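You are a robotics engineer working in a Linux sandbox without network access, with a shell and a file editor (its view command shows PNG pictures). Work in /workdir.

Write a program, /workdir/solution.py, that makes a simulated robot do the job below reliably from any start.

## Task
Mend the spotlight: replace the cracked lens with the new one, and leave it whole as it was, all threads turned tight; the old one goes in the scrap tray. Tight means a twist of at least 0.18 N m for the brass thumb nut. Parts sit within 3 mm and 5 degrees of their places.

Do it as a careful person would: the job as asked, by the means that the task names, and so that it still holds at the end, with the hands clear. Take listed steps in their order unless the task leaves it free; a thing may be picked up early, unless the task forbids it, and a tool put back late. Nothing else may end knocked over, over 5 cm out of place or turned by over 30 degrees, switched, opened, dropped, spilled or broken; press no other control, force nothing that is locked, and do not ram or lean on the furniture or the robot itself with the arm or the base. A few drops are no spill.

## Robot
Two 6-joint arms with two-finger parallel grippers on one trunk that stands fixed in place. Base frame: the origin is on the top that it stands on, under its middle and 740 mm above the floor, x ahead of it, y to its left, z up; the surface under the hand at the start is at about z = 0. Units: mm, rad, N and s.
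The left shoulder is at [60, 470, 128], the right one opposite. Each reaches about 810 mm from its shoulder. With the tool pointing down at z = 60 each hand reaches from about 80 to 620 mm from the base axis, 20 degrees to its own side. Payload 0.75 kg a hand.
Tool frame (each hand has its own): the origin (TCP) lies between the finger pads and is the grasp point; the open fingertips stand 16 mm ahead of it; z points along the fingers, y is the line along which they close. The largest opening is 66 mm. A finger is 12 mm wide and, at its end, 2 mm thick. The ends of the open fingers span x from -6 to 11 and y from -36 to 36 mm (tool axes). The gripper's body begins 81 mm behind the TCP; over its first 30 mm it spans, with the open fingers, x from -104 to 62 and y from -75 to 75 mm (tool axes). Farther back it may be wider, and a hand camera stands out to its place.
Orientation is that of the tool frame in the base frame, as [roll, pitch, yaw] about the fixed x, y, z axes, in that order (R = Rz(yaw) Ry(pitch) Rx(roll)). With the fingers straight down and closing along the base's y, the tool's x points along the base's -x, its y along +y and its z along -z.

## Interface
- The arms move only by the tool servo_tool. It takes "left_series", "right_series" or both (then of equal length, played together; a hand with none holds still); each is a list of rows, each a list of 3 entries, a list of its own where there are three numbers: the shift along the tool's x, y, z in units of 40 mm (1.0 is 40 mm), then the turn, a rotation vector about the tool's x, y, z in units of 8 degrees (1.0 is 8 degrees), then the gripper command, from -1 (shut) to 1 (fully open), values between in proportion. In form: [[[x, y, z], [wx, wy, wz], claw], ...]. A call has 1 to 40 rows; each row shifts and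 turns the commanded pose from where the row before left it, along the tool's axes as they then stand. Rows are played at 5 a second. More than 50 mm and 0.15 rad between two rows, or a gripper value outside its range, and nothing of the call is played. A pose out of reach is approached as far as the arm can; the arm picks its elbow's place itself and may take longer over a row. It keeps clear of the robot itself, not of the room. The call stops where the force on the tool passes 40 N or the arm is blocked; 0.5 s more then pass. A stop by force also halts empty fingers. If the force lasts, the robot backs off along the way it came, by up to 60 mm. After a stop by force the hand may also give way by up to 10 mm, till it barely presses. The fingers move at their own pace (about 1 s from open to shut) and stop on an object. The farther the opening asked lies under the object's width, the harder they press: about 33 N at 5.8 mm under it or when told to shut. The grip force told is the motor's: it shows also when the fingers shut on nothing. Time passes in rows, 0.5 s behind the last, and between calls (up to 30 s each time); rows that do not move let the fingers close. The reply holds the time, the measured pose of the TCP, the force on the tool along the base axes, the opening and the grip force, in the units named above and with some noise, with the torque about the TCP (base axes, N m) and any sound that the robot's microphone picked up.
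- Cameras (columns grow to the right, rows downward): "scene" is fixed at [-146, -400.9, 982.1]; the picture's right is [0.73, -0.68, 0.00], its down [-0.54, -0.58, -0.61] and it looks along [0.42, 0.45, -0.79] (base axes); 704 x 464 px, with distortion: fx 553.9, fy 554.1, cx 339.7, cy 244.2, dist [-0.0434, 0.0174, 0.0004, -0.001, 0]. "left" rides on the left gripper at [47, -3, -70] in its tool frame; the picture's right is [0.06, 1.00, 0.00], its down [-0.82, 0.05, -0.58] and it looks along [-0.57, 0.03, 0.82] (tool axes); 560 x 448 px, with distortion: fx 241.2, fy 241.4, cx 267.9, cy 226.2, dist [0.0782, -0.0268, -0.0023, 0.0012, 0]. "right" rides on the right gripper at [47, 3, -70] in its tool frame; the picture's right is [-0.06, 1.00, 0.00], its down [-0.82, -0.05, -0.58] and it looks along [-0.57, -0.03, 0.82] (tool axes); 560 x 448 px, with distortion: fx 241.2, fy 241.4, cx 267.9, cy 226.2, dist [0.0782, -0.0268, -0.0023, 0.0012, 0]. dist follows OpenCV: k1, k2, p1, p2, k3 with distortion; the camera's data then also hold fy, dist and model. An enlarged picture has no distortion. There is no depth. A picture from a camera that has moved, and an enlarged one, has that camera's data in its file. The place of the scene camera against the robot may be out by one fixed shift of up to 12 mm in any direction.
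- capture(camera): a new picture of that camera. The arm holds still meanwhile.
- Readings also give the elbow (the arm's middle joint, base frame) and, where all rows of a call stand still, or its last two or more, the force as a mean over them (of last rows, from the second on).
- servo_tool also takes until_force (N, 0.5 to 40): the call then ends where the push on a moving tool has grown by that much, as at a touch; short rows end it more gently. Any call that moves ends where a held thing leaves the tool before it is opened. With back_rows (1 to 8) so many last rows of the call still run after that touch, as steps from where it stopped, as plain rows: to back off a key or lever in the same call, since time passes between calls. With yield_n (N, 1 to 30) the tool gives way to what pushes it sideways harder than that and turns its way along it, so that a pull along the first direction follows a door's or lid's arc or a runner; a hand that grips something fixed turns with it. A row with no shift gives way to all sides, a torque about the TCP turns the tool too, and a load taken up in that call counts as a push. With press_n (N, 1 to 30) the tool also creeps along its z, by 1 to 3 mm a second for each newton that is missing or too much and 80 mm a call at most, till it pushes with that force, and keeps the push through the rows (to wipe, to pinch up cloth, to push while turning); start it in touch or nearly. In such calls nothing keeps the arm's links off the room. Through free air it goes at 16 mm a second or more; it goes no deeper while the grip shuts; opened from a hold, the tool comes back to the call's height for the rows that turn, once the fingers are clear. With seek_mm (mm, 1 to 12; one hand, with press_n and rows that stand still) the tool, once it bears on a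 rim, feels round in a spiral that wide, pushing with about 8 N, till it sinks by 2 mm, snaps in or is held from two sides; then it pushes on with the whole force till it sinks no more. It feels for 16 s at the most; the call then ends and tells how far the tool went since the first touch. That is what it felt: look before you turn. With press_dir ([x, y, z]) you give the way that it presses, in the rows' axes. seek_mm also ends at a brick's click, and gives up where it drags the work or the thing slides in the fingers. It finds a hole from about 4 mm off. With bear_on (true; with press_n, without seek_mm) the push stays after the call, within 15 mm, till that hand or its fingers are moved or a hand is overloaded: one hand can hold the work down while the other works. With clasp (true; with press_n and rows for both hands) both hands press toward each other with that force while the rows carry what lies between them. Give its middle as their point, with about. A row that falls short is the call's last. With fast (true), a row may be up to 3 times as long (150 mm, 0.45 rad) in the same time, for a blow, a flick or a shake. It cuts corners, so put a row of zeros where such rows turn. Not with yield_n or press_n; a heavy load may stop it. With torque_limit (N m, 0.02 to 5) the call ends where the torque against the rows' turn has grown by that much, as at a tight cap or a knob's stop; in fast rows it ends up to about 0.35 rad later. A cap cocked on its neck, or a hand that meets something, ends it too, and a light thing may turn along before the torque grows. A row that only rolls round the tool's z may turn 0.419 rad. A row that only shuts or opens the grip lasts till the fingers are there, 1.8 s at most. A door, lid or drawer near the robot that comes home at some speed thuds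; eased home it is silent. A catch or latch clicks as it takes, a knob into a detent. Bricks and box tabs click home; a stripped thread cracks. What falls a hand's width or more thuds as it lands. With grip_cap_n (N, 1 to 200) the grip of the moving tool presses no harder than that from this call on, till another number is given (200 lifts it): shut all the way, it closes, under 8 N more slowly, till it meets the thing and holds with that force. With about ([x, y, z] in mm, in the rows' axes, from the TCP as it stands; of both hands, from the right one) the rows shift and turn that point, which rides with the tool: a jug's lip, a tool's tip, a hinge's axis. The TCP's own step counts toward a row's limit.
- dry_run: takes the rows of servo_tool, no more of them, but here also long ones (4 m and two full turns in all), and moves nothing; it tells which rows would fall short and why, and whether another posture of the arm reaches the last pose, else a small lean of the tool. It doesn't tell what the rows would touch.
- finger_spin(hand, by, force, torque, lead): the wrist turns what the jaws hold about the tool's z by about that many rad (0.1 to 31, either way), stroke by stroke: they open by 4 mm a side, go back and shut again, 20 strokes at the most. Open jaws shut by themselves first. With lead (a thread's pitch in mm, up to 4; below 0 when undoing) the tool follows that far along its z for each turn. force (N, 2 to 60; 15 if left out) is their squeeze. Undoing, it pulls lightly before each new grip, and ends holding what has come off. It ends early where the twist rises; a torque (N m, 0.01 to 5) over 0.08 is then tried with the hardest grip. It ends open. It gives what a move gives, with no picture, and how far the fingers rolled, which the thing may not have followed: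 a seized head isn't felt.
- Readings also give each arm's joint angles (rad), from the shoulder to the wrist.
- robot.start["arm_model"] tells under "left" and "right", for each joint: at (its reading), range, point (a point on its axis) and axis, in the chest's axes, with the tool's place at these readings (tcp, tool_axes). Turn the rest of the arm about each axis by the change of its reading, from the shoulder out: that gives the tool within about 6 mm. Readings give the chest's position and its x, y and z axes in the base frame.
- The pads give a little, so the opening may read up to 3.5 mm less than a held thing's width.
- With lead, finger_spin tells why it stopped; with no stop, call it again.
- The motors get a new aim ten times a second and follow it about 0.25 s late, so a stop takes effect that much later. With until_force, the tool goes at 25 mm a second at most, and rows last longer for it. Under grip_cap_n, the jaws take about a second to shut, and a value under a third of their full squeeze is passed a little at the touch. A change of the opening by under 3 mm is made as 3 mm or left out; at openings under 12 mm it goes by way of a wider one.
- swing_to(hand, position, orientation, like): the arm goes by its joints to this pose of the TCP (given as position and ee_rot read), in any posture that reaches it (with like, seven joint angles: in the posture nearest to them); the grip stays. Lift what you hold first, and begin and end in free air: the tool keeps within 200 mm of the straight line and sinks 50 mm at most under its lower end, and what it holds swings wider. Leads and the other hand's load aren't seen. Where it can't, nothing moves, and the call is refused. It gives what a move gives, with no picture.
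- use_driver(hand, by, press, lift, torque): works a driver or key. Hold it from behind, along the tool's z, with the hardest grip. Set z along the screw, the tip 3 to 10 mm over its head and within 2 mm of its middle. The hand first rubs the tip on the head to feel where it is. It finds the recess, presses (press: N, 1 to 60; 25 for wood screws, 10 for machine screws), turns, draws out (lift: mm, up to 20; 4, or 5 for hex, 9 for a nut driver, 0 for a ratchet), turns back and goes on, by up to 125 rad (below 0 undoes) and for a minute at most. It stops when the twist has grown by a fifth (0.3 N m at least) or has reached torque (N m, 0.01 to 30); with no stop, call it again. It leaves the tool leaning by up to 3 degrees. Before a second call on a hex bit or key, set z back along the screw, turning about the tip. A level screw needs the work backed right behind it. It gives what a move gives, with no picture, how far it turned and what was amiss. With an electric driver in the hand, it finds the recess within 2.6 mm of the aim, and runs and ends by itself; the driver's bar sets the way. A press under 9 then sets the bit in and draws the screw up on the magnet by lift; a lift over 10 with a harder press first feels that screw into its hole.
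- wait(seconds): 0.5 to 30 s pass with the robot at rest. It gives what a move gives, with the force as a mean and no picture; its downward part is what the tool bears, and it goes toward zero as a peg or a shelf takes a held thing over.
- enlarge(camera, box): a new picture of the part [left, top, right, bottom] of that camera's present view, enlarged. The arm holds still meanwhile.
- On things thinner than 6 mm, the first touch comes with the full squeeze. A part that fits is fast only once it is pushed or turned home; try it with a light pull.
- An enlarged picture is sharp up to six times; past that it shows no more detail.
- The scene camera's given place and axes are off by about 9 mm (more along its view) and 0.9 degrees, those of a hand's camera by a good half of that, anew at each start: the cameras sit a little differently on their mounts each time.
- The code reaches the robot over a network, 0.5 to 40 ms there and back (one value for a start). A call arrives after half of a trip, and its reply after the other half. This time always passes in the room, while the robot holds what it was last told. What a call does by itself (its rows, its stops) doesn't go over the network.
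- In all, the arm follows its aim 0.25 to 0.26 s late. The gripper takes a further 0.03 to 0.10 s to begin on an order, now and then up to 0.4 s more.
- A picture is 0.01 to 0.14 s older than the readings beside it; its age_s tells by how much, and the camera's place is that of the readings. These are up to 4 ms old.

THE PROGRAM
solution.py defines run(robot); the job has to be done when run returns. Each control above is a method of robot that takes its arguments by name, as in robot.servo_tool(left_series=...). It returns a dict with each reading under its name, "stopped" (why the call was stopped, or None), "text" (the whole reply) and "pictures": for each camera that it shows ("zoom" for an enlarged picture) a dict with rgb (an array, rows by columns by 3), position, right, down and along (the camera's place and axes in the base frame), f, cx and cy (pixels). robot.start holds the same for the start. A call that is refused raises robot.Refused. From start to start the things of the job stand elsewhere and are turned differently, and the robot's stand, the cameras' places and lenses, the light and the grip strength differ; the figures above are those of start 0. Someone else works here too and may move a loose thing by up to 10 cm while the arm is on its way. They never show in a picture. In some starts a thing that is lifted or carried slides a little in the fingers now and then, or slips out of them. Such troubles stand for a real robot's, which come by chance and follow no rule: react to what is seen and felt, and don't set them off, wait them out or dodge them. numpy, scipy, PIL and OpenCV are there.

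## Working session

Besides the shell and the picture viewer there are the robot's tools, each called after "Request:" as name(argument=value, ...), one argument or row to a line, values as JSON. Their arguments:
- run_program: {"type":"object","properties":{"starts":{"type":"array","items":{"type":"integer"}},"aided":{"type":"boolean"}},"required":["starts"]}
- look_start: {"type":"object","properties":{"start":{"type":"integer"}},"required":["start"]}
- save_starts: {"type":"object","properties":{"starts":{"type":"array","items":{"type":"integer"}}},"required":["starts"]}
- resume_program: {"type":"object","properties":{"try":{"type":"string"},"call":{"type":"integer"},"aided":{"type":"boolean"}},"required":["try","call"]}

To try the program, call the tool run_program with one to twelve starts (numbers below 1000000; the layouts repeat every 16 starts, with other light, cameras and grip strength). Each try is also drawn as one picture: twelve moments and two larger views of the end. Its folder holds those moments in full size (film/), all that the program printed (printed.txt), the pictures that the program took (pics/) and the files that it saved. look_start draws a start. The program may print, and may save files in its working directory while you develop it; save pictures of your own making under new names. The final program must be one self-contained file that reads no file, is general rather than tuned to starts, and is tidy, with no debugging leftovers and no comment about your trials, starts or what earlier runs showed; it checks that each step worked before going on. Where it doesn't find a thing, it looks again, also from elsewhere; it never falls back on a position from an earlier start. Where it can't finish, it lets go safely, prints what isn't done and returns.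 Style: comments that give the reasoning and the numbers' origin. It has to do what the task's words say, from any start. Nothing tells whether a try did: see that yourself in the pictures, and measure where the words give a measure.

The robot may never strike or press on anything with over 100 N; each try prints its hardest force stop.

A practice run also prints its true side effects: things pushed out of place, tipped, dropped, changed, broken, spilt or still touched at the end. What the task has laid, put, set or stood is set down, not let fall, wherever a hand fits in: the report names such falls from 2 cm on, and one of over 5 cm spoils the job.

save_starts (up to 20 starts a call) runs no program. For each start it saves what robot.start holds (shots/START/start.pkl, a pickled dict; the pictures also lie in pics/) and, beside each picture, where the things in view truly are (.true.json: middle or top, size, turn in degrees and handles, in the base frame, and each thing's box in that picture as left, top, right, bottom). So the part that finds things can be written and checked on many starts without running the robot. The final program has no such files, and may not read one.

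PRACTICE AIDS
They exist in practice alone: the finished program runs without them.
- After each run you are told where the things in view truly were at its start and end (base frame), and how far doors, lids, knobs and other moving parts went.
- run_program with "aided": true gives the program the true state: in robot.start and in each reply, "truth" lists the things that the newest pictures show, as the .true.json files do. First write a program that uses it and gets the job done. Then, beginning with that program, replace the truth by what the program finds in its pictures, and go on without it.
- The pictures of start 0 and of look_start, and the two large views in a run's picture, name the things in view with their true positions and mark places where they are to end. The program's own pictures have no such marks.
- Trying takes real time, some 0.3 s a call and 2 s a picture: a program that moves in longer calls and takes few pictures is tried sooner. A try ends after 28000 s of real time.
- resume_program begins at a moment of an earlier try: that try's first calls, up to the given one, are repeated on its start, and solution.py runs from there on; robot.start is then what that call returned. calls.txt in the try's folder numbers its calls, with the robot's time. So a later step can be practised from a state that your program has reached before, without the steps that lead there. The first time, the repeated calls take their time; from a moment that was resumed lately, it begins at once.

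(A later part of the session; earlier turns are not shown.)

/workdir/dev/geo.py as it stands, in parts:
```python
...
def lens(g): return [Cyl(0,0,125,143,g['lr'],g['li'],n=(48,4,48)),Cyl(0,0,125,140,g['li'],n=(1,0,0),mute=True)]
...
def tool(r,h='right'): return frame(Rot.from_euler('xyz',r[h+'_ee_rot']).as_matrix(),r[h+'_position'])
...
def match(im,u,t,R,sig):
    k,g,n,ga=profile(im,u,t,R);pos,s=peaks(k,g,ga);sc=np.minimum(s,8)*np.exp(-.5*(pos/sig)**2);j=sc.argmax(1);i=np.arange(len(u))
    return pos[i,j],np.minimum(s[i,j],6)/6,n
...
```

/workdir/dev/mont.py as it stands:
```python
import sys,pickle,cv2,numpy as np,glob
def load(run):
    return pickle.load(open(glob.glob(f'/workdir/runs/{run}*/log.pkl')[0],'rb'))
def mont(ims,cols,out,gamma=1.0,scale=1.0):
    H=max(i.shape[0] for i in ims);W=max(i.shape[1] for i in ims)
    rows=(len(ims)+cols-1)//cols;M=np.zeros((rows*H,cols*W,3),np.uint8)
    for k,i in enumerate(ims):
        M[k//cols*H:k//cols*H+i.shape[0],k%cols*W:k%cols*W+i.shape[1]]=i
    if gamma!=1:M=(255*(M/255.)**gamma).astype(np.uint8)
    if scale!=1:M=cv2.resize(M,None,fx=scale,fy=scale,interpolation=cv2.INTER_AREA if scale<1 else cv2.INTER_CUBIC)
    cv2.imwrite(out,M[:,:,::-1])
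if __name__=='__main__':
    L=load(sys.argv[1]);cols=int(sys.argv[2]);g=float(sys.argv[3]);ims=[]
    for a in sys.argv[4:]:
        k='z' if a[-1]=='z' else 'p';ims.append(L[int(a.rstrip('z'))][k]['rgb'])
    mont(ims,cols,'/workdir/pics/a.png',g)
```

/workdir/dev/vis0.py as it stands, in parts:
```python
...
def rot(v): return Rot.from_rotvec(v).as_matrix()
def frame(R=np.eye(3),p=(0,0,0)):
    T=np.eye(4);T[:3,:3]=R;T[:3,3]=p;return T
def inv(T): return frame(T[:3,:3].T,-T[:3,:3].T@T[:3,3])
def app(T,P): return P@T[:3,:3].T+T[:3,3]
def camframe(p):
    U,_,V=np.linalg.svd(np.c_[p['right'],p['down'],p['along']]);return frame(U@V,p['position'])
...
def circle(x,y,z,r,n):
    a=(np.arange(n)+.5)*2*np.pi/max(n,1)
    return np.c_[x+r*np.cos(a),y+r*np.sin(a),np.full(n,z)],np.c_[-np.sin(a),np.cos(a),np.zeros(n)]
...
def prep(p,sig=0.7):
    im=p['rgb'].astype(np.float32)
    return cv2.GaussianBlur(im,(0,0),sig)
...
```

```bash
cd /workdir/dev; cat > kin0.py <<'E'
from geo import *
import pickle
AM=pickle.load(open('/workdir/shots/0/start.pkl','rb'))['arm_model']
def log6(A,B): return np.r_[B[:3,3]-A[:3,3],Rot.from_matrix(B[:3,:3]@A[:3,:3].T).as_rotvec()]
def fk(q,h='right'):
    m=AM[h];T=frame(p=(0,0,128));ax=[];pt=[]
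    for i in(0,1,3,4,5,6):
        a=np.array(m['axis'][i]);a=a/np.linalg.norm(a);p=np.array(m['point'][i]);ax.append(T[:3,:3]@a);pt.append(app(T,p))
        T=T@frame(p=p)@frame(rot(a*(q[len(ax)-1]-m['at'][i])))@frame(p=-p)
    U,_,V=np.linalg.svd(np.array(m['tool_axes']).T);T=T@frame(U@V,m['tcp'])
    J=np.array([np.r_[np.cross(a,T[:3,3]-p),a] for a,p in zip(ax,pt)]).T
    return T,J
def qs(r,h='right'): return np.array(r[h+'_joint angles'])[[0,1,3,4,5,6]]
E
cat > t6.py <<'E'
from kin0 import *
from scipy.optimize import least_squares
np.set_printoptions(precision=2,suppress=True,linewidth=200)
G,V=pickle.load(open('G005.pkl','rb'))
for run in('005_start6','005_start12'):
  for v in V:
    if v['run']==run and v['Tt'] is not None and v['i']>8:
        r=v['e']['r'];T,J=fk(qs(r));print(v['e']['tag'],log6(tool(r),T)*[1,1,1,57,57,57],'e',np.linalg.solve(J,log6(tool(r),v['e']['C']))*1000,'tau',J.T@np.r_[np.array(r['right_wrist_force'])/1000,r['right_moment']])
for run in('004','005_start1/','005_start6','005_start12'):
    W=[v for v in V if v['run']==run and v['Tt'] is not None]
    def f(x):
        R=[]
        for v in W:
            r=v['e']['r'];q=qs(r);Tt=fk(q+x[:6])[0]@inv(fk(q)[0])@camframe(v['p'])@frame(rot(x[9:12]),x[6:9])
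            Ms=Tt@v['M'];R.append(log6(frame(p=(290,-80,150)),Ms@frame(p=(0,0,150)))*[1,1,1,57.3,57.3,57.3])
        return np.array(R)
    o=least_squares(lambda x:np.r_[(f(x)/[.2,.2,.3,.1,.3,.1]).ravel(),x/np.r_[[.04]*6,[3]*3,[.01]*3]],np.zeros(12))
    print(run,np.degrees(o.x[:6]),o.x[6:9],np.degrees(o.x[9:]),'rms',f(o.x).std(0),'mean',f(o.x).mean(0))
    if run in('004','005_start6'):print(f(o.x))
E
python3 t6.py
```

```text
roll [-0.32 -0.11  0.4  -0.02 -0.   -0.03] e [  1.43 -12.35   5.77   3.66   0.95  10.26] tau [ 0.13 -0.83 -2.06 -0.01 -1.54 -0.09]
back [ 0.13 -0.38 -0.26 -0.05 -0.04 -0.1 ] e [  4.59 -29.78  16.76   1.89  -7.55   3.45] tau [-0.15 -0.8  -3.06 -0.12 -2.28 -0.09]
back [ 0.14 -0.22 -0.59 -0.14  0.01  0.02] e [-4.08  0.64 -7.15  1.55 -0.21 -7.37] tau [0.25 1.14 2.83 0.11 1.83 0.07]
back [-0.14 -0.19  0.28 -0.    0.02  0.04] e [ -6.05 -25.19  12.91   0.92  -7.45  -7.39] tau [ 0.4  -0.49 -3.11  0.19 -2.5   0.08]
back [ 0.46 -0.41  0.29  0.07  0.05 -0.07] e [ 4.96 -1.05 -3.52  2.23 -2.98  1.81] tau [ 0.13  1.04  2.87 -0.02  1.95 -0.1 ]
back [ 0.23 -0.29 -0.2  -0.    0.02 -0.07] e [  5.93 -19.95  22.14   1.19 -13.85   2.61] tau [-0.62 -0.61 -2.29 -0.29 -1.71 -0.03]
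back [-0.12  0.12 -0.33 -0.02  0.03  0.04] e [  5.12 -16.26  -7.65   1.12   0.59   1.84] tau [ 0.11  1.65  1.49  0.01  0.33 -0.04]
backr [ 0.3   0.15 -0.09  0.01 -0.01  0.04] e [ 4.51  0.67 -8.88  0.79  1.01 -0.92] tau [-0.09  1.03  3.01 -0.02  2.1  -0.07]
backr [-0.15 -0.06  0.55  0.16 -0.08  0.05] e [ -8.83 -32.54  23.68   9.85 -16.24  -8.33] tau [ 0.36 -0.3  -2.99  0.09 -2.54  0.07]
backr [ 0.73 -0.4   0.31 -0.   -0.07 -0.12] e [  5.46 -28.8   17.3   -2.23  -8.05   4.71] tau [-0.04 -0.42 -3.11  0.01 -2.58 -0.09]
backr [ 0.26 -0.15  0.6   0.07 -0.04  0.04] e [-6.71 -3.96  0.26  9.69 -0.75 -4.2 ] tau [0.35 0.94 2.82 0.17 1.99 0.09]
roll [-0.1   0.01 -0.29  0.03 -0.01 -0.03] e [ 1.02 -8.26  7.59  1.03 -8.76  2.98] tau [-0.25  1.33  2.79 -0.15  1.99 -0.04]
back [ 0.12  0.07  0.1   0.07 -0.03 -0.02] e [  7.57 -24.08  16.37   1.1   -7.54   6.24] tau [ 0.06 -0.69 -3.42 -0.06 -2.72 -0.04]
back [ 0.5   0.01  0.07  0.05 -0.01 -0.07] e [-3.19  0.2  -2.72  1.1  -3.32 -4.56] tau [-0.14  1.54  3.52 -0.03  2.24  0.09]
back [-0.07  0.37 -0.19  0.02 -0.01  0.09] e [ -5.45 -32.96  31.86   0.71 -14.17  -5.67] tau [ 0.35 -0.8  -3.6   0.15 -2.83  0.1 ]
back [-0.14 -0.21  0.28  0.01  0.02  0.04] e [ 4.76 -3.98  3.39  1.17 -5.25  1.41] tau [-0.01  1.32  3.45 -0.06  2.32 -0.07]
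back [ 0.09  0.43 -0.29  0.01  0.02  0.04] e [  5.   -21.79  26.18   1.17 -10.22   1.65] tau [-0.24 -0.88 -2.4  -0.15 -1.67 -0.06]
back [ 0.33  0.22  0.62  0.16 -0.11  0.03] e [  4.6  -18.62  -8.8    0.57  -0.87   1.28] tau [ 0.23  1.85  1.47  0.04  0.19 -0.03]
backr [ 0.04 -0.08  0.08  0.06  0.06 -0.05] e [ 6.14  6.2  -8.15  0.22  1.6   4.59] tau [-0.05  1.36  3.24 -0.    2.12 -0.11]
backr [ 0.16 -0.02 -0.58 -0.04  0.07 -0.03] e [ -7.63 -22.65  16.44   6.35 -10.51  -2.73] tau [ 0.31 -0.75 -3.27  0.05 -2.52 -0.01]
backr [-0.02  0.37 -0.09  0.06 -0.02 -0.02] e [  7.13 -23.15  15.54  -3.84  -9.38   4.83] tau [ 0.05 -0.98 -3.56  0.07 -2.68 -0.1 ]
backr [ 0.35  0.31  0.02  0.07 -0.04 -0.08] e [ -7.46   9.49 -14.95  10.79   5.12  -3.83] tau [-0.11  1.12  3.39 -0.05  2.37  0.09]
004 [ 0.33 -0.1   0.65  1.53 -2.55 -1.09] [-3.92 -1.35  0.22] [-0.72  0.57 -0.01] rms [0.17 0.71 0.45 0.21 0.37 0.09] mean [ 0.1   0.07  0.07 -0.05  0.32  0.1 ]
[[ 0.1   0.26 -0.02 -0.08 -0.13  0.12]
 [ 0.04 -0.5   0.16  0.05  0.75  0.15]
 [ 0.    1.22  0.35 -0.07 -0.12  0.12]
 [ 0.47 -0.04 -0.44 -0.05  0.16  0.12]
 [-0.1   0.71  0.53 -0.17 -0.03  0.11]
 [ 0.04  0.03 -0.3  -0.03  0.35  0.14]
 [ 0.14 -1.15  0.32 -0.37  0.85 -0.14]
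 [ 0.07  0.61  1.01 -0.39  0.37  0.06]
 [-0.13  0.56 -0.64  0.23  0.67  0.22]
 [ 0.33 -1.1  -0.2   0.38  0.73  0.09]
 [ 0.18  0.2   0.03 -0.06 -0.12  0.13]]
005_start1/ [-0.29 -0.43  0.    1.47 -0.82 -3.55] [-4.15 -2.99 -0.87] [ 0.39  0.   -0.13] rms [0.14 0.16 0.18 0.06 0.26 0.05] mean [-0.   -0.    0.   -0.   -0.05 -0.  ]
005_start6 [ 1.19 -0.46  0.44 -2.1  -1.18  2.34] [-2.41 -0.12 -1.48] [-0.23 -0.31  0.11] rms [0.21 0.19 0.22 0.05 0.17 0.04] mean [ 0.   -0.   -0.   -0.   -0.06  0.  ]
[[-0.04  0.28 -0.34 -0.05 -0.08 -0.04]
 [-0.05  0.19 -0.05  0.03  0.01 -0.04]
 [-0.26  0.22 -0.06 -0.    0.14  0.05]
 [-0.13 -0.06  0.07 -0.09 -0.07  0.11]
 [-0.02 -0.07 -0.18  0.09 -0.16  0.02]
 [-0.15  0.08 -0.   -0.06  0.12  0.  ]
 [ 0.16  0.02  0.03  0.02 -0.15  0.08]
 [-0.37  0.04 -0.15  0.09 -0.12 -0.1 ]
 [-0.26  0.1   0.01 -0.02  0.11 -0.02]
 [-0.02 -0.16 -0.12  0.    0.04  0.  ]
 [ 0.61 -0.29 -0.12  0.06 -0.52  0.01]
 [ 0.25 -0.5   0.34  0.01 -0.14 -0.01]
 [-0.11 -0.    0.07 -0.03  0.25 -0.01]
 [ 0.03  0.04 -0.22 -0.02 -0.05 -0.03]
 [ 0.01  0.16  0.69  0.03 -0.19  0.01]
 [ 0.09 -0.21  0.04 -0.11  0.1   0.  ]
 [-0.02  0.16 -0.17  0.01 -0.11 -0.02]
 [ 0.26 -0.05  0.08 -0.02 -0.01 -0.  ]
 [ 0.03  0.05  0.09  0.01 -0.28 -0.  ]]
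005_start12 [-0.47 -0.05  0.2   1.32 -0.   -0.94] [ 2.58 -0.09  2.39] [ 0.34 -0.13 -0.22] rms [0.12 0.17 0.16 0.04 0.11 0.05] mean [ 0.    0.    0.   -0.    0.01 -0.  ]
```

```bash
cd /workdir/dev; cat > t7.py <<'E'
from kin0 import *
from mont import *
from scipy.optimize import least_squares
np.set_printoptions(precision=2,suppress=True,linewidth=200)
# finger shape from 3 starts; mount xy + rotation from the roll series
MN={'005_start1':[-4.15,-2.99,-.87,.39,0,-.13],'005_start6':[-2.41,-.12,-1.48,-.23,-.31,.11],'005_start12':[2.58,-.09,2.39,.34,-.13,-.22]}
def fl(x,w):
    A,A2,B,C,D=x[0:3],x[3:6],x[6:9],np.r_[x[9:11],-20],np.r_[x[11:13],-10];P=[];T=[]
    for s in(-1,1):
        for a,b,n,t0,t1 in((A,B,12,.15,.85),(B,C,30,.05,1),(A2,D,24,.08,1),(A,A2,2,.4,.6)):
            t=np.linspace(t0,t1,n)[:,None];P.append((a+t*(b-a)+[0,w/2,0])*[1,s,1]);T.append(np.tile((b-a)/np.linalg.norm(b-a)*[1,s,1],(n,1)))
    return np.vstack(P),np.vstack(T)
V=[]
for k,run in enumerate(MN):
    L=pickle.load(open(f'/workdir/runs/{run}/log.pkl','rb'));Xs=[inv(tool(e['r']))@camframe(e['p']) for e in L[1:25]]
    X=frame(Rot.from_matrix([x[:3,:3] for x in Xs]).mean().as_matrix(),np.mean([x[:3,3] for x in Xs],0));print(X[:3,3],np.std([x[:3,3] for x in Xs],0))
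    for i in(20,21,22,23):
        for key in'pz':V.append((k,X,L[i][key],L[i]['r']['right_width'],prep(L[i][key])))
x=np.r_[6,0,18,6.4,1.3,18,-3.5,0,18,-16,3.3,12.3,13.2,np.concatenate([np.array(m)*[1,1,1,1/57.3,1/57.3,1/57.3] for m in MN.values()])];m0=x[13:].copy()
def U(x,v):
    k,X,p,w,_=v;m=x[13+6*k:19+6*k];M=inv(X@frame(rot(m[3:]),m[:3]));P,T=fl(x,w);u=pix(p,app(M,P));t=pix(p,app(M,P+.1*T))-u;return u,t/np.linalg.norm(t,axis=1)[:,None]
for sig in(15,10,6,3,2,1,1):
    O=[]
    for v in V:
        u,t=U(x,v);d,wt,n=match(v[4],u,t,int(2.5*sig+1),sig);wt=wt*((u>4)&(u<[555,440])).all(1);O.append((u+d[:,None]*n,n,np.sqrt(wt)))
    def f(x): return np.r_[np.concatenate([((U(x,v)[0]-o[0])*o[1]).sum(1)*o[2] for v,o in zip(V,O)]),(x[13:]-m0)/np.tile([.15,.15,.15,.001,.001,.001],3)*.3]
    o=least_squares(f,x,loss='soft_l1',f_scale=sig*.4,x_scale='jac');x=o.x
print(x[:9].reshape(3,3),x[9:13],np.median(np.abs(o.fun)),np.percentile(np.abs(o.fun),90));print((x[13:]-m0).reshape(3,6)*[1,1,1,57,57,57])
E
python3 t7.py
```

```text
[ 47.99   2.46 -70.33] [0.62 0.69 0.19]
[ 46.61   3.4  -70.36] [0.55 0.83 0.14]
[ 48.15   2.57 -70.26] [0.66 0.66 0.16]
[[ 8.19 -0.03 17.12]
 [ 8.01  1.54 17.71]
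 [-1.64 -0.12 16.96]] [-15.38   3.72  13.6   13.37] 0.19157415768970726 0.6042742084045756
[[ 0.72  1.01 -0.    0.04 -0.32  0.29]
 [-0.73 -0.66 -1.03 -0.21 -0.04 -0.  ]
 [ 0.22 -0.01  0.83  0.03 -0.06 -0.11]]
```

```bash
cd /workdir/dev; cat > t8.py <<'E'
from kin0 import *
np.set_printoptions(precision=3,suppress=True,linewidth=200)
for run in ('005_start1','005_start6','005_start12','004_start10'):
    L=[e for e in pickle.load(open(f'/workdir/runs/{run}/log.pkl','rb')) if e['cam']=='right']
    A=np.vstack([np.c_[tool(e['r'])[:3,:3],np.eye(3)] for e in L]);b=np.concatenate([e['p']['position']-tool(e['r'])[:3,3] for e in L])
    x=np.linalg.lstsq(np.vstack([A,[0,0,0,0,0,1.]]),np.r_[b,0],rcond=None)[0];print(x,(A@x-b).reshape(-1,3).std(0))
    Rs=Rot.from_matrix([tool(e['r'])[:3,:3].T@camframe(e['p'])[:3,:3] for e in L]);print(Rs.mean().as_euler('xyz',degrees=True),Rs.as_euler('xyz',degrees=True).std(0))
    print(np.mean([log6(tool(e['r']),fk(qs(e['r']))[0]) for e in L],0),np.std([log6(tool(e['r']),fk(qs(e['r']))[0]) for e in L],0))
print(L[0]['p'].keys(),L[0]['z'].keys())
for e in L[:4]: print(e['p']['position'],e['z']['position'],e['p']['along'],e['z']['along'],e['p']['age_s'])
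E
python3 t8.py
```

```text
[ 47.204   2.837 -70.337  -0.96   -0.814   0.   ] [0.145 0.107 0.195]
[-35.094   0.044  93.409] [0.047 0.046 0.029]
[ 0.049 -0.062 -0.049 -0.    -0.     0.   ] [0.234 0.218 0.234 0.001 0.001 0.001]
[ 47.341   2.815 -70.347   0.796   1.091  -0.001] [0.148 0.15  0.14 ]
[-35.059  -0.007  93.48 ] [0.049 0.055 0.037]
[-0.005 -0.095  0.044 -0.     0.     0.   ] [0.296 0.256 0.32  0.001 0.001 0.001]
[ 47.299   2.755 -70.277  -1.12   -0.576  -0.017] [0.138 0.173 0.161]
[-35.116   0.034  93.44 ] [0.038 0.045 0.032]
[-0.     0.024 -0.066  0.     0.    -0.   ] [0.223 0.261 0.312 0.001 0.001 0.001]
[ 47.347   2.796 -70.178  -0.527  -1.153   0.107] [0.188 0.225 0.164]
[-35.104   0.029  93.381] [0.034 0.058 0.029]
[-0.071 -0.099 -0.01   0.     0.     0.   ] [0.195 0.16  0.255 0.001 0.001 0.001]
dict_keys(['position', 'right', 'down', 'along', 'f', 'cx', 'cy', 'fy', 'dist', 'model', 'age_s', 'rgb']) dict_keys(['position', 'right', 'down', 'along', 'f', 'cx', 'cy', 'age_s', 'rgb'])
[241.9 -79.  329.8] [242.  -78.9 329.8] [ 0.571 -0.044 -0.82 ] [ 0.572 -0.044 -0.819] 0.017
[216.8 -74.2 305.5] [216.8 -74.2 305.4] [ 0.571 -0.048 -0.82 ] [ 0.571 -0.048 -0.82 ] 0.036
[287.8 -78.7 309.7] [287.9 -78.6 309.8] [ 0.573 -0.046 -0.818] [ 0.574 -0.045 -0.818] 0.046
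[ 247.5 -127.7  315.7] [ 247.4 -127.8  315.6] [ 0.572 -0.047 -0.819] [ 0.572 -0.047 -0.819] 0.032
```

```bash
mkdir -p /workdir/dev/src; cd /workdir/dev/src; cat > a_geometry.py <<'E'
"""Mend the spotlight."""
import cv2
import numpy as np
from scipy.spatial.transform import Rotation

# ---------------------------------------------------------------- poses (4 x 4, mm and rad)

UP = np.array([0., 0., 1.])


def rot(vector):
    return cv2.Rodrigues(np.asarray(vector, float))[0]


def rotvec(R):
    return Rotation.from_matrix(R).as_rotvec()


def frame(R=np.eye(3), p=(0, 0, 0)):
    T = np.eye(4)
    T[:3, :3], T[:3, 3] = R, p
    return T


def shift(x=0., y=0., z=0.):
    return frame(p=(x, y, z))


def upright(x, y, z=0., yaw=0.):
    return frame(rot(UP * yaw), (x, y, z))


def inv(T):
    return frame(T[:3, :3].T, -T[:3, :3].T @ T[:3, 3])


def apply(T, points):
    return np.asarray(points, float) @ T[:3, :3].T + T[:3, 3]


def gap(A, B):
    """Shift and turn, in the outer frame's axes, that take pose A to pose B."""
    return np.r_[B[:3, 3] - A[:3, 3], rotvec(B[:3, :3] @ A[:3, :3].T)]


def moved(T, step):
    """The inverse of gap: pose T after that shift and turn."""
    return frame(rot(step[3:]) @ T[:3, :3], T[:3, 3] + step[:3])


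def yaw_of(T):
    return np.arctan2(T[1, 0] - T[0, 1], T[0, 0] + T[1, 1])


def tilt_of(T):
    """Degrees between a pose's z and the vertical."""
    return np.degrees(np.arccos(np.clip(T[2, 2], -1, 1)))


def wrap(angle, period=2 * np.pi):
    return (angle + period / 2) % period - period / 2


def hand_down(x, y, z, yaw=0.):
    """Tool pose with the fingers straight down; at yaw 0 they close along y."""
    return frame(rot(UP * yaw) @ np.diag([-1., 1., -1.]), (x, y, z))


class Picture:
    """A picture with its lens. pose (camera in the world) and tool are set by whoever took it."""

    def __init__(self, data):
        self.rgb = np.asarray(data['rgb'])
        self.f = np.array([data['f'], data.get('fy', data['f'])])
        self.centre = np.array([data['cx'], data['cy']])
        self.dist = np.asarray(data.get('dist', np.zeros(5)), float)
        self.size = np.array(self.rgb.shape[1::-1])
        u, _, v = np.linalg.svd(np.c_[data['right'], data['down'], data['along']])
        self.pose = frame(u @ v, data['position'])
        self.tool = None
        self.smooth = cv2.GaussianBlur(self.rgb.astype(np.float32), (0, 0), 0.7)
        self.free = np.ones(self.rgb.shape[:2], np.uint8)    # 0 where the fingers hide the view

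    def project(self, points):
        """Pixels of world points."""
        X = apply(inv(self.pose), points)
        x, y = (X[..., i] / np.maximum(X[..., 2], 1e-3) for i in (0, 1))
        k1, k2, p1, p2, k3 = self.dist
        r2 = np.minimum(x * x + y * y, 2.5)      # the polynomial folds back beyond the corners
        g = 1 + r2 * (k1 + r2 * (k2 + r2 * k3))
        return np.stack([x * g + 2 * p1 * x * y + p2 * (r2 + 2 * x * x),
                         y * g + p1 * (r2 + 2 * y * y) + 2 * p2 * x * y], -1) * self.f + self.centre

    def rays(self, pixels):
        """Unit directions, in the world, through pixels."""
        n = (np.asarray(pixels, float).reshape(-1, 1, 2) - self.centre) / self.f
        n = cv2.undistortPoints(n, np.eye(3), self.dist).reshape(-1, 2)
        d = np.c_[n, np.ones(len(n))] @ self.pose[:3, :3].T
        return d / np.linalg.norm(d, axis=1, keepdims=True)

    def on_level(self, pixels, z):
        """World points at height z that show at these pixels."""
        d, eye = self.rays(pixels), self.pose[:3, 3]
        return eye + d * ((z - eye[2]) / np.minimum(d[:, 2], -1e-3))[:, None]

    def shows(self, points, margin=3):
        """Which world points fall inside the picture and beside the fingers."""
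        u = self.project(points)
        ok = ((u > margin) & (u < self.size - 1 - margin)).all(-1)
        ok &= apply(inv(self.pose), points)[..., 2] > 10
        i = np.clip(np.round(u), 0, self.size - 1).astype(int)
        return ok & (self.free[i[..., 1], i[..., 0]] > 0)

E
cat > b_solids.py <<'E'

# ---------------------------------------------------------------- solids and their edges

def along(a, b, spacing):
    """Points, with their direction, spread over the line from a to b."""
    a, b = np.asarray(a, float), np.asarray(b, float)
    length = np.linalg.norm(b - a)
    n = int(length / spacing)
    return np.c_[a + ((np.arange(n) + .5) / max(n, 1))[:, None] * (b - a),
                 np.tile((b - a) / length, (n, 1))]


def around(x, y, z, r, spacing):
    """Points, with their direction, spread over a level circle."""
    n = max(12, int(2 * np.pi * r / spacing))
    a = (np.arange(n) + .5) * 2 * np.pi / n
    c, s = np.cos(a), np.sin(a)
    return np.c_[x + r * c, y + r * s, z + 0 * a, -s, c, 0 * a]


def carried(T, edges):
    return np.c_[apply(T, edges[:, :3]), edges[:, 3:] @ T[:3, :3].T]


SKIN = 0.04     # mm that a solid is shrunk by, so that it doesn't hide its own edges


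class Block:
    """A box with upright bores (x, y, r). With no spacing it only hides other things."""

    def __init__(self, a, b, bores=(), pose=np.eye(4), spacing=5.):
        self.lo, self.hi = np.minimum(a, b).astype(float), np.maximum(a, b).astype(float)
        self.bores, self.pose = bores, pose
        lines = [np.zeros((0, 6))]
        for axis in range(3 if spacing else 0):
            for corner in ((0, 0), (0, 1), (1, 0), (1, 1)):
                ends = [np.where(np.insert(corner, axis, end), self.hi, self.lo) for end in (0, 1)]
                lines.append(along(*ends, spacing))
        for x, y, r in bores if spacing else ():
            lines += [around(x, y, z, r, .7 * spacing) for z in (self.lo[2], self.hi[2])]
        self.lines = np.vstack(lines)

    def edges(self, eye):
        return self.lines

    def span(self, eye, rays):
        """Where each ray eye + t * ray enters and leaves."""
        a, b = (self.lo + SKIN - eye) / rays, (self.hi - SKIN - eye) / rays
        return np.minimum(a, b).max(1), np.maximum(a, b).min(1)


class Tube:
    """An upright cylinder, solid or with a bore."""

    def __init__(self, r, z0, z1, bore=0., pose=np.eye(4), spacing=3.):
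        self.r, self.z, self.pose, self.spacing = r, (z0, z1), pose, spacing
        self.bores = [(0, 0, bore)] if bore else []
        self.lines = np.vstack([np.zeros((0, 6))] + [around(0, 0, z, radius, spacing)
                               for z in self.z for radius in (r, bore) if radius and spacing])

    def edges(self, eye):
        distance = np.hypot(eye[0], eye[1])
        if not self.spacing or distance < 1.5 * self.r:
            return self.lines
        flanks = np.arctan2(eye[1], eye[0]) + np.arccos(self.r / distance) * np.array([-1, 1])
        return np.vstack([self.lines] + [
            along(*[(self.r * np.cos(a), self.r * np.sin(a), z) for z in self.z], self.spacing)
            for a in flanks])

    def span(self, eye, rays):
        a, b = (rays[:, :2] ** 2).sum(1), rays[:, :2] @ eye[:2]
        root = np.sqrt(np.maximum(b * b - a * (eye[:2] @ eye[:2] - (self.r - SKIN) ** 2), 0))
        low, high = (self.z[0] + SKIN - eye[2]) / rays[:, 2], (self.z[1] - SKIN - eye[2]) / rays[:, 2]
        return (np.maximum((-b - root) / a, np.minimum(low, high)),
                np.minimum((-b + root) / a, np.maximum(low, high)))


def hidden(things, eye, points):
    """Which points lie behind one of the things, a list of (solids, pose), as seen from eye."""
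    behind = np.zeros(len(points), bool)
    for solids, pose in things:
        for solid in solids:
            back = inv(pose @ solid.pose)
            start = apply(back, eye)
            rays = apply(back, points) - start
            rays[np.abs(rays) < 1e-9] = 1e-9
            enter, leave = solid.span(start, rays)
            leave = np.minimum(leave, 1)
            hit = (enter < leave) & (leave > 0)
            for x, y, r in solid.bores:
                off = [np.hypot(*(start[:2] - (x, y) + t[:, None] * rays[:, :2]).T) for t in (enter, leave)]
                hit &= np.maximum(*off) > r + 2 * SKIN
            behind |= hit
    return behind


def edges_in_view(picture, things, others=()):
    """World points and directions of the things' edges that the picture should show."""
    eye = picture.pose[:3, 3]
    edges = np.vstack([carried(pose @ solid.pose, solid.edges(apply(inv(pose @ solid.pose), eye)))
                       for solids, pose in things for solid in solids])
    edges = edges[picture.shows(edges[:, :3])]
    return edges[~hidden(list(things) + list(others), eye, edges[:, :3])]

E
cat > c_parts.py <<'E'

# ---------------------------------------------------------------- the spotlight's parts

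STUD_Y = 60.
SIDES = (-1, 1)
DECK_Z, SHADE_Z, NUT_Z, STUD_TOP = 125., 148., 151.3, 162.

BODY = [Block((-41.8, -74.5, 121), (41.8, 74.5, DECK_Z)),
        Block((-39.5, -84.5, 0), (39.5, 84.5, 4), spacing=8),
        Block((-36, -54, 10), (36, 54, 121), spacing=0),
        Block((-12, -66, 4), (12, 66, 95), spacing=0),
        Tube(31, DECK_Z, 130, bore=27, spacing=4)]
BODY += [Tube(3, DECK_Z, STUD_TOP, pose=shift(y=s * STUD_Y)) for s in SIDES]

LENS = [Tube(26, 0, 18, bore=23), Tube(23, 0, 15, spacing=0)]

RETAINER = [Block((-27.9, -73, 18), (27.9, 73, 23), [(0, 0, 22)] + [(0, s * STUD_Y, 4) for s in SIDES])]
RETAINER += [Block((-27.9, s * 47.4, 0), (27.9, s * 73, 18), [(0, s * STUD_Y, 4)]) for s in SIDES]

SHADE = [Block((-27.7, -73, 0), (27.7, 73, 3.3), [(0, 0, 22.1)] + [(0, s * STUD_Y, 4) for s in SIDES])]
for half in (upright(0, 0), upright(0, 0, 0, np.pi)):
    SHADE += [Block((-1, -28.8, 0), (1, 28.8, 48.7), pose=half @ frame(rot((0, .236, 0)), (26.1, 0, 4))),
              Block((-19.9, 25.9, 4), (19.9, 27.9, 29.3), pose=half),
              Tube(2, -19.7, 19.7, pose=half @ frame(rot((np.pi / 2, 0, 0)), (26.6, 0, 6.7)), spacing=5)]

NUT = [Tube(13.2, 6.7, 16.7, bore=3.1, spacing=2), Tube(8, 0, 6.7, bore=3.1)]

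E
cat > d_fit.py <<'E'

# ---------------------------------------------------------------- fitting a pose to edges

def edge_directions(picture, edges):
    """Pixels of edge points and the unit direction of the edge there."""
    u = picture.project(edges[:, :3])
    t = picture.project(edges[:, :3] + .1 * edges[:, 3:]) - u
    return u, t / np.maximum(np.linalg.norm(t, axis=1, keepdims=True), 1e-9)


def nearest_edges(picture, u, t, reach):
    """Looks across each edge point for a step in colour: its offset (pixels), weight, normal."""
    normal = np.c_[-t[:, 1], t[:, 0]]
    steps = np.arange(-int(2.5 * reach + 2), int(2.5 * reach + 2) + .1, .5)
    across = (u[:, None] + steps[:, None] * normal[:, None]).astype(np.float32)
    colour = np.mean([cv2.remap(picture.smooth, across + (k * t[:, None]).astype(np.float32), None,
                                cv2.INTER_LINEAR, borderMode=cv2.BORDER_REPLICATE)
                      for k in range(-2, 3)], axis=0)      # along the edge, against the grain
    slope = np.linalg.norm(colour[:, 2:] - colour[:, :-2], axis=2)
    a, b, c = slope[:, :-2], slope[:, 1:-1], slope[:, 2:]
    place = steps[2:-2] + .25 * (a - c) / np.minimum(a - 2 * b + c, -1e-6)
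    # The parts are black, so a step counts by its size against the root of the brightness.
    strength = b * 5 / np.sqrt(colour[:, 2:-2].mean(2) + 4)
    strength = np.where((b > a) & (b >= c) & (strength > .8), np.minimum(strength, 8), 0)
    best = (strength * np.exp(-.5 * (np.clip(place, -99, 99) / reach) ** 2)).argmax(1)
    rows = np.arange(len(u))
    weight = np.minimum(strength[rows, best], 6) / 6
    return np.where(weight > 0, place[rows, best], 0), weight, normal


class Fit:
    """Outcome of fit_edges: the world motion found, how well the edges agree, how sure it is."""

    def __init__(self, motion, score=0., count=0, information=np.zeros((6, 6))):
        self.motion, self.score, self.count, self.information = motion, score, count, information


def fit_edges(picture, edges_at, pivot, sigma, reaches):
    """Moves a model till its edges lie on the picture's.

    edges_at(motion) gives the model's visible edges after a world motion. sigma (mm, rad) is how far
    it is likely to be off, about the pivot; reaches are the shrinking search widths in pixels.
    """
    total, prior = np.zeros(6), np.diag(1 / np.asarray(sigma, float) ** 2)
    centre = shift(*pivot)
    motion = np.eye(4)
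    for reach in reaches:
        edges = edges_at(motion)
        if len(edges) < 12:
            return Fit(motion)
        points = edges[:, :3]
        u, t = edge_directions(picture, edges)
        offset, weight, normal = nearest_edges(picture, u, t, reach)
        slide = np.stack([((picture.project(points + .01 * axis) - u) * normal).sum(1) * 100
                          for axis in np.eye(3)], 1)
        J = np.c_[slide, np.cross(points - pivot - total[:3], slide)]
        step = np.zeros(6)
        for _ in range(5):
            w = weight / (1 + ((offset - J @ step) / (.6 * reach)) ** 2) / max(1., reach) ** 2
            information = J.T @ (J * w[:, None])
            step = np.linalg.solve(information + prior, J.T @ (w * offset) - prior @ total)
        total = gap(centre, moved(moved(centre, total), step))
        motion = moved(centre, total) @ inv(centre)
    score = np.mean(weight * np.exp(-.5 * ((offset - J @ step) / .8) ** 2))
    return Fit(motion, score, len(edges), information)


def slide_search(picture, edges, span):
    """World motion (a turn about the camera) that best lays edges on the picture, within span px."""
    root = np.sqrt(cv2.GaussianBlur(picture.smooth, (0, 0), 1.3) + 4) * 10
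    gx, gy = cv2.Sobel(root, -1, 1, 0) / 8, cv2.Sobel(root, -1, 0, 1) / 8
    angles = np.arange(12) * np.pi / 12
    maps = np.array([np.minimum(np.linalg.norm(gx * np.cos(a) + gy * np.sin(a), axis=2), 5)
                     for a in angles]) * picture.free
    maps = np.pad(maps - maps.mean(0), ((0, 0), (span, span), (span, span)))
    u, t = edge_directions(picture, edges)
    bins = np.round(np.arctan2(t[:, 0], -t[:, 1]) / angles[1]).astype(int) % 12
    votes = sum(maps[k, y:y + 2 * span + 1, x:x + 2 * span + 1]
                for (x, y), k in zip(np.round(u).astype(int), bins))
    best = np.array(np.unravel_index(votes.argmax(), votes.shape))[::-1] - span
    a, b = picture.rays([u.mean(0), u.mean(0) + best])
    eye = shift(*picture.pose[:3, 3])
    return eye @ frame(rot(np.cross(a, b))) @ inv(eye)


WIDE, NARROW = (8, 6, 4, 3, 2, 1.5, 1.2, 1), (3, 2, 1.5, 1.2, 1)


def fit_things(picture, things, pivot, sigma, reaches=NARROW, others=(), span=0):
    """Fits things, a list of (solids, pose) that move as one; others only hide them."""
    first = np.eye(4)
    if span:
        edges = edges_in_view(picture, things, others)
        if len(edges) < 12:
            return Fit(first)
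        first = slide_search(picture, edges, span)

    def edges_at(motion):
        return edges_in_view(picture, [(s, motion @ first @ pose) for s, pose in things], others)

    fit = fit_edges(picture, edges_at, apply(first, pivot), sigma, reaches)
    fit.motion = fit.motion @ first
    return fit

E
cat > e_arm.py <<'E'

# ---------------------------------------------------------------- an arm and its hand camera

JOINTS = [0, 1, 3, 4, 5, 6]     # of the seven readings, the third is no joint

# A finger's outline in the tool frame, y counted from half the opening.
TIP_NEAR, TIP_BACK, TIP_FAR = (8.2, 0., 17.1), (8., 1.5, 17.7), (-1.6, -.1, 17.)
ROOT_FAR, ROOT_BACK = (-15.4, 3.7, -20.), (13.6, 13.4, -10.)


def finger_points(points, width, side):
    return (np.array(points, float) + (0, width / 2, 0)) * (1, side, 1)


def finger_edges(width):
    lines = [(TIP_NEAR, TIP_FAR, .8), (TIP_FAR, ROOT_FAR, 1.3), (TIP_BACK, ROOT_BACK, 1.3)]
    return np.vstack([along(*finger_points([a, b], width, side), spacing)[1:-1]
                      for a, b, spacing in lines for side in SIDES])


def finger_mask(picture, width):
    """Marks what the fingers and their carriages cover of a hand camera's picture."""
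    outline = [TIP_BACK, TIP_NEAR, TIP_FAR, ROOT_FAR, (-24, 5, -48), (-24, 70, -60), (17, 70, -26),
               (16.5, 19.5, -24)]
    for side in SIDES:
        corners = finger_points(outline, width, side)
        rim = np.linspace(corners, np.roll(corners, -1, 0), 8, axis=1).reshape(-1, 3)
        pixels = np.round(np.clip(picture.project(apply(picture.tool, rim)), -9999, 9999)).astype(np.int32)
        cv2.fillPoly(picture.free, [pixels], 0)
        cv2.polylines(picture.free, [pixels], True, 0, 7)


class Chain:
    """Forward and inverse kinematics from robot.start['arm_model']."""

    def __init__(self, start, side):
        model = start['arm_model'][side]
        self.at, self.range, self.point, axis = (np.array(model[k], float)[JOINTS]
                                                 for k in ('at', 'range', 'point', 'axis'))
        self.axis = axis / np.linalg.norm(axis, axis=1, keepdims=True)
        self.chest = shift(*start['chest position'])
        u, _, v = np.linalg.svd(np.array(model['tool_axes']).T)
        self.tcp = frame(u @ v, model['tcp'])

    def forward(self, q):
        """The tool's pose, and each joint's axis and a point on it."""
        T, axes, points = self.chest, [], []
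        for axis, point, angle in zip(self.axis, self.point, q - self.at):
            axes.append(T[:3, :3] @ axis)
            points.append(apply(T, point))
            R = rot(axis * angle)
            T = T @ frame(R, point - R @ point)
        return T @ self.tcp, np.array(axes), np.array(points)

    def jacobian(self, q, point=None):
        T, axes, points = self.forward(q)
        return np.c_[np.cross(axes, (T[:3, 3] if point is None else point) - points), axes].T

    def inverse(self, T, q):
        """Joint angles near q that reach T, or None."""
        for _ in range(30):
            error = gap(self.forward(q)[0], T)
            if np.abs(error[:3]).max() < .01 and np.abs(error[3:]).max() < 1e-4:
                return q
            step = np.linalg.lstsq(self.jacobian(q), error, rcond=None)[0]
            q = q + step * min(1, .4 / np.abs(step).max())
        return None

    def weights(self, q):
        """Torque (N m) of the arm's weight at each joint, for links of about 0.8 kg each."""
        T, axes, points = self.forward(q)
        links = [(1, (points[1] + points[2]) / 2), (3, points[3]), (5, apply(T, (0, 0, -110)))]
        return np.array([sum(axes[j] @ np.cross(middle - points[j], -8e-3 * UP)
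                             for last, middle in links if j <= last) for j in range(6)])

E
cd ..; cat > build.sh <<'E'
#!/bin/bash
# usage: build.sh [extra dev files]
cd /workdir/dev; cat src/*.py > core.py; cat core.py "$@" > /workdir/solution.py; python3 -m py_compile /workdir/solution.py
E
chmod +x build.sh; cat > devtools.py <<'E'


import pickle
np.set_printoptions(precision=2,suppress=True,linewidth=200)
LOGF=open('log.txt','w') if __name__!='devtools' else None
def log(*a):
    print(*a,file=LOGF,flush=True)
E
cat > x1.py <<'E'
def readpose(r,h='right'): return frame(Rotation.from_euler('xyz',r[h+'_ee_rot']).as_matrix(),r[h+'_position'])
def run(robot):
    ch=Chain(robot.start,'right');st=dict(r=robot.start,C=readpose(robot.start))
    def q(): return np.array(st['r']['right_joint angles'])[JOINTS]
    def play(poses,step=30):
        rows=[];C=st['C']
        for P in poses:
            g=gap(C,P);n=int(max(1,np.ceil(np.linalg.norm(g[:3])/step),np.ceil(np.linalg.norm(g[3:])/.12)))
            for i in range(n):
                N=moved(C,g/n);d=inv(C)@N;rows.append([(d[:3,3]/40).tolist(),(rotvec(d[:3,:3])/np.radians(8)).tolist(),1]);C=N
        st['C']=C;st['r']=robot.servo_tool(right_series=rows)
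    K=np.array([1,1,1,57.3,57.3,57.3])
    BAND=np.array([16,40,40,16,18,18])*1e-3
    for mode in(0,1):
      for G in[hand_down(290,-80,260,0),hand_down(290,-20,260,1.57),hand_down(200,-230,90,1.0)]:
        if G[2,3]<200: play([shift(z=170)@G])
        play([G]);log('mode',mode,'first',gap(G,readpose(st['r']))*K)
        for it in range(5):
            J=ch.jacobian(q());dq=np.linalg.solve(J,gap(readpose(st['r']),G));rate=np.linalg.solve(J,[0,0,-1,0,0,0]);s=np.where(np.abs(rate)>1e-4,np.sign(rate),1)
            need=(dq*s<-.0004)|(it==0)|(mode==0)
            B=-s*BAND*need;N=moved(st['C'],J@dq)
            play([moved(N,J@B),moved(N,J@B),moved(N,J@B*.5),moved(N,J@B*.2),N,N]);log('  it',it,need*1,gap(G,readpose(st['r']))*K,'e',np.linalg.solve(J,gap(readpose(st['r']),st['C']))*1000)
        log('  rate',rate*1000)
        st['r']=robot.wait(seconds=3);log('  wait',gap(G,readpose(st['r']))*K)
        for k in range(1,7):
            play([shift(z=-5)@st['C']],1.7);log('  down',gap(shift(z=-5*k)@G,readpose(st['r']))*K)
        play([shift(z=270-st['C'][2,3])@st['C']])
E
./build.sh devtools.py x1.py
```

```text
(no output)
```

Request:
run_program(
  starts=[1],
)

```text
start 1: the program ran to its end; ended at 140 s after 86 calls; force stops 0; side effects: none; picture: runs/006_start1/film.png
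truly, at the start (base frame, mm): new lens middle [295.0, 115.0, 9.0], turned -91.0 degrees; lens retainer middle [290.0, -80.0, 137.0], turned -90.0 degrees; light shade middle [290.0, -80.0, 174.0], turned -90.0 degrees; brass thumb nut middle [290.0, -20.0, 160.0], turned -90.0 degrees; brass thumb nut middle [290.0, -140.0, 160.0], turned -90.0 degrees; cracked lens middle [290.0, -80.0, 134.0], turned -90.0 degrees; scrap tray top [466.0, -253.0, 4.0], turned -115.0 degrees; stopwatch middle [160.0, 340.0, 9.0], turned -78.0 degrees; scrap tray middle [466.0, -253.0, 15.0], turned -115.0 degrees
truly, at the end (base frame, mm): new lens middle [295.0, 115.0, 9.0], turned -91.0 degrees; lens retainer middle [290.0, -80.0, 137.0], turned -90.0 degrees; light shade middle [290.0, -80.0, 174.0], turned -90.0 degrees; brass thumb nut middle [290.0, -20.0, 160.0], turned -90.0 degrees; brass thumb nut middle [290.0, -140.0, 160.0], turned -90.0 degrees; cracked lens middle [290.0, -80.0, 134.0], turned -90.0 degrees; scrap tray top [466.0, -253.0, 4.0], turned -115.0 degrees; stopwatch middle [160.0, 340.0, 9.0], turned -78.0 degrees; scrap tray middle [466.0, -253.0, 15.0], turned -115.0 degrees
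```

```bash
cd /workdir; cat runs/006*/log.txt
```

```text
mode 0 first [ 0.8  -2.5   2.9  -0.72  0.29 -0.02]
  it 0 [1 1 1 1 1 1] [ 2.4   4.8  -9.3  -0.21 -0.11  0.02] e [  0.98 -23.21  14.06   5.91  -6.29   2.49]
  it 1 [1 1 1 1 1 1] [ 1.   -0.6  -1.1  -0.21 -0.11  0.02] e [  2.04 -24.64  12.92   9.39  -5.83   4.53]
  it 2 [1 1 1 1 1 1] [-0.3  -0.3   0.2   0.21  0.17  0.09] e [  3.72 -20.86   7.36   4.95  -2.45   7.  ]
  it 3 [1 1 1 1 1 1] [-1.4   0.9   0.    0.02 -0.   -0.09] e [  0.16 -20.78   7.21   4.68  -2.07   1.71]
  it 4 [1 1 1 1 1 1] [ 0.8  -0.3   0.4   0.03 -0.23 -0.09] e [  0.7  -19.61   6.8    7.87  -0.32   1.4 ]
  rate [-0.   -1.13  5.19  0.   -4.06  0.  ]
  wait [ 0.3  -0.3   0.7   0.03 -0.23 -0.09]
  down [ 0.4  -0.4   0.8  -0.09 -0.11 -0.09]
  down [ 0.4  -0.4   0.3   0.03 -0.11 -0.09]
  down [ 0.3  -0.4  -0.8   0.03 -0.11 -0.09]
  down [-0.2  -0.8   0.1  -0.09 -0.11 -0.09]
  down [ 0.3  -0.3   0.2   0.03 -0.11 -0.09]
  down [ 0.3   0.   -0.5  -0.09 -0.11 -0.09]
mode 0 first [ 2.6  -0.1   0.2  -0.12 -0.32 -0.65]
  it 0 [1 1 1 1 1 1] [  1.3    2.7  -10.7   -0.98   0.6    0.72] e [  2.74 -68.09  93.73   5.42 -44.8    7.  ]
  it 1 [1 1 1 1 1 1] [ 0.9   0.3  -1.1  -0.23 -0.02 -0.02] e [  3.27 -69.64  91.06   7.46 -44.07   7.45]
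  it 2 [1 1 1 1 1 1] [-0.8   0.    0.3  -0.11 -0.09 -0.02] e [  0.99 -68.77  90.58  10.14 -45.5    6.35]
  it 3 [1 1 1 1 1 1] [ 0.9  -0.5   0.5   0.11  0.03 -0.14] e [  3.66 -60.91  76.71   8.37 -38.     5.78]
  it 4 [1 1 1 1 1 1] [-0.7  -0.6   0.9  -0.11 -0.21  0.21] e [  1.18 -51.12  60.98  13.25 -32.12   9.03]
  rate [  0.   -12.03  27.09  -0.02 -15.06  -0.03]
  wait [-1.6  -1.1   7.2   0.63 -0.38  0.26]
  down [-1.    0.4  -0.3  -0.    0.02  0.26]
  down [-0.9   0.7  -0.4  -0.    0.02  0.26]
  down [-0.9   0.9  -0.3  -0.    0.02  0.26]
  down [-0.9   1.   -0.6  -0.    0.03  0.15]
  down [-0.7   1.4   0.1  -0.    0.03  0.15]
  down [-1.1   1.4   0.1  -0.    0.03  0.15]
mode 0 first [ 3.1   2.8   1.9   0.57 -0.61  0.32]
  it 0 [1 1 1 1 1 1] [ 0.3  -1.4   0.2  -0.17 -0.27 -0.2 ] e [ 1.03  2.85  4.77 11.11  5.96 -2.05]
  it 1 [1 1 1 1 1 1] [ 0.5  -0.3   0.8   0.19 -0.02  0.32] e [4.24 6.41 4.25 9.36 6.08 7.42]
  it 2 [1 1 1 1 1 1] [ 0.    1.2  -2.   -0.03  0.27 -0.48] e [ 4.64 -2.28  5.79  5.19 10.3   1.49]
  it 3 [1 1 1 1 1 1] [ 0.3   0.8   0.6  -0.24  0.05  0.32] e [ 3.18 -6.36 12.53  6.73  3.61  4.89]
  it 4 [1 1 1 1 1 1] [-0.5  -0.9  -0.1   0.19 -0.23  0.09] e [ 1.9  -0.18  5.55  8.92  9.32  4.13]
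  rate [-0.    1.73  1.96 -0.   -3.69  0.01]
  wait [-0.8  -1.2  -0.6   0.1  -0.17  0.09]
  down [-0.4  -0.8   1.3   0.19 -0.23  0.09]
  down [-0.4   0.1   1.    0.19 -0.23 -0.02]
  down [-1.   -0.7   1.4   0.19 -0.23 -0.02]
  down [-0.7  -0.4   0.6   0.19 -0.23 -0.02]
  down [-0.7  -0.9   1.1   0.19 -0.23 -0.02]
  down [-1.1  -0.9   0.7   0.19 -0.23 -0.02]
mode 1 first [-2.7   1.1  -1.4  -0.38 -0.12  0.89]
  it 0 [1 1 1 1 1 1] [ 6.7   1.3  -7.2  -0.61  0.29 -0.78] e [  2.39 -23.88   7.57   6.06  -0.05   5.86]
  it 1 [0 0 0 0 0 1] [-0.8  -0.5  -0.2   0.02  0.11  0.15] e [  1.83 -21.09   2.92   4.74   1.32   7.52]
  it 2 [0 1 1 1 1 0] [ 1.    1.   -0.3  -0.02 -0.4  -0.38] e [  0.12 -23.33   5.    10.79   4.56   0.62]
  it 3 [1 0 0 0 1 1] [-2.   -0.6  -0.1  -0.21  0.4   0.02] e [ -1.17 -22.33   3.2    6.53  -1.26  -1.08]
  it 4 [1 1 1 1 0 1] [ 2.   -0.5   1.7   0.49 -0.29  0.04] e [  3.2  -17.79   1.86   6.52   5.48   3.76]
  rate [ 0.   -1.12  5.18 -0.   -4.06 -0.02]
  wait [ 1.6  -0.6   1.9   0.49 -0.29  0.04]
  down [ 1.7   0.2   1.4   0.49 -0.29  0.04]
  down [ 1.5   0.    0.9   0.49 -0.29 -0.09]
  down [ 1.3   0.7   1.1   0.49 -0.29 -0.09]
  down [ 0.9   0.2   0.8   0.38 -0.29 -0.09]
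  down [ 1.    0.5   0.4   0.49 -0.29 -0.09]
  down [ 1.    0.6   0.6   0.38 -0.17 -0.09]
mode 1 first [ 3.2   0.   -1.8  -0.29 -0.32 -0.54]
  it 0 [1 1 1 1 1 1] [ 0.1   1.9  -2.5  -0.4   0.03  0.66] e [  0.12 -84.95 150.65  12.01 -73.99   8.93]
  it 1 [1 0 0 0 0 0] [ 1.7   1.5  -7.6  -0.29  0.38 -0.31] e [  3.32 -88.5  129.98   7.45 -57.44   4.21]
  it 2 [0 1 1 1 1 1] [-3.4  -1.3   8.9   0.52 -0.2   0.49] e [ -1.26 -37.69  60.72   6.16 -29.27   6.74]
  it 3 [1 0 0 1 0 1] [ 2.   -0.2  -3.5  -0.29 -0.09 -0.94] e [   1.13 -111.3   196.9    10.56  -95.74   -4.3 ]
  it 4 [0 1 1 0 1 1] [-0.9  -0.7   4.3   0.23  0.09  0.84] e [  1.35 -44.5   76.9    6.78 -39.48   8.23]
  rate [ -0.    -9.43  21.86   0.03 -12.42   0.07]
  wait [ 0.5   2.6  -5.1  -0.4   0.49  0.72]
  down [ 0.1   1.7  -5.5  -0.29  0.43  0.66]
  down [ 0.2   2.   -5.   -0.29  0.43  0.66]
  down [ 0.4   2.5  -6.1  -0.29  0.43  0.66]
  down [ 0.2   2.8  -5.1  -0.29  0.43  0.66]
  down [-0.3   2.7  -5.1  -0.29  0.43  0.66]
  down [ 0.    2.8  -5.2  -0.29  0.43  0.66]
mode 1 first [-1.1   1.8  -1.    0.6  -0.76  0.09]
  it 0 [1 1 1 1 1 1] [ 3.8   0.7   1.7   0.15  0.01 -0.02] e [ 0.46  1.24  1.11  5.7  15.42 -1.26]
  it 1 [0 1 0 1 0 0] [-0.4   0.   -1.8  -0.13  0.12  0.09] e [-0.28 -3.01 -0.99  4.34 18.89  0.46]
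  it 2 [1 1 1 1 1 0] [ 1.2   0.7   1.1   0.05  0.08 -0.2 ] e [ 3.29 -4.91  5.25  2.86 14.57  1.24]
  it 3 [0 1 0 1 0 0] [-0.4  -0.7  -0.5  -0.03 -0.36  0.09] e [-0.74 -1.46 -0.35  9.13 19.54 -4.07]
  it 4 [1 0 1 0 1 1] [-0.2  -0.5  -0.9  -0.19  0.23  0.21] e [ 0.86 -4.51 -0.64  7.29 17.9   1.77]
  rate [-0.    1.75  1.96 -0.01 -3.71  0.02]
  wait [-0.5  -0.7  -1.3  -0.29  0.29  0.21]
  down [-0.3  -0.7   1.5   0.11  0.17  0.21]
  down [-0.1  -0.1   0.4   0.05  0.08  0.21]
  down [-0.4   0.7   0.2   0.05  0.08  0.21]
  down [-0.4   0.8   0.    0.05  0.08  0.21]
  down [-0.6   0.1   0.9   0.05  0.08  0.21]
  down [-0.7   0.2  -0.6   0.05  0.08  0.21]
```

```bash
cd /workdir/dev; cat > x2.py <<'E'
def readpose(r,h='right'): return frame(Rotation.from_euler('xyz',r[h+'_ee_rot']).as_matrix(),r[h+'_position'])
def run(robot):
    ch=Chain(robot.start,'right');st=dict(r=robot.start,C=readpose(robot.start))
    def q(): return np.array(st['r']['right_joint angles'])[JOINTS]
    def play(poses,step=30):
        rows=[];C=st['C']
        for P in poses:
            g=gap(C,P);n=int(max(1,np.ceil(np.linalg.norm(g[:3])/step),np.ceil(np.linalg.norm(g[3:])/.12)))
            for i in range(n):
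                N=moved(C,g/n);d=inv(C)@N;rows.append([(d[:3,3]/40).tolist(),(rotvec(d[:3,:3])/np.radians(8)).tolist(),1]);C=N
        st['C']=C;st['r']=robot.servo_tool(right_series=rows)
    play([hand_down(200,-230,300,0)]);play([hand_down(190,-200,170,0)])
    q0=ch.inverse(st['C'],q());D=[]
    def to(qc,tag):
        play([ch.forward(qc)[0]]);T=readpose(st['r']);D.append((tag,st['r']['time'],qc-q0,ch.inverse(T,q0)-q0,q()-q0,st['r']['right_wrist_force'],st['r']['right_moment']))
    for js in([0],[1],[2],[3,4,5],[0,1,2,3,4,5]):
        e=np.zeros(6);e[js]=1e-3;A=16 if js==[0] else 26
        for v in list(range(0,A))+list(range(A,-A,-1))+list(range(-A,1,2)): to(q0+e*v,str(js))
    pickle.dump(D,open('D.pkl','wb'))
E
./build.sh devtools.py x2.py
```

```text
(no output)
```

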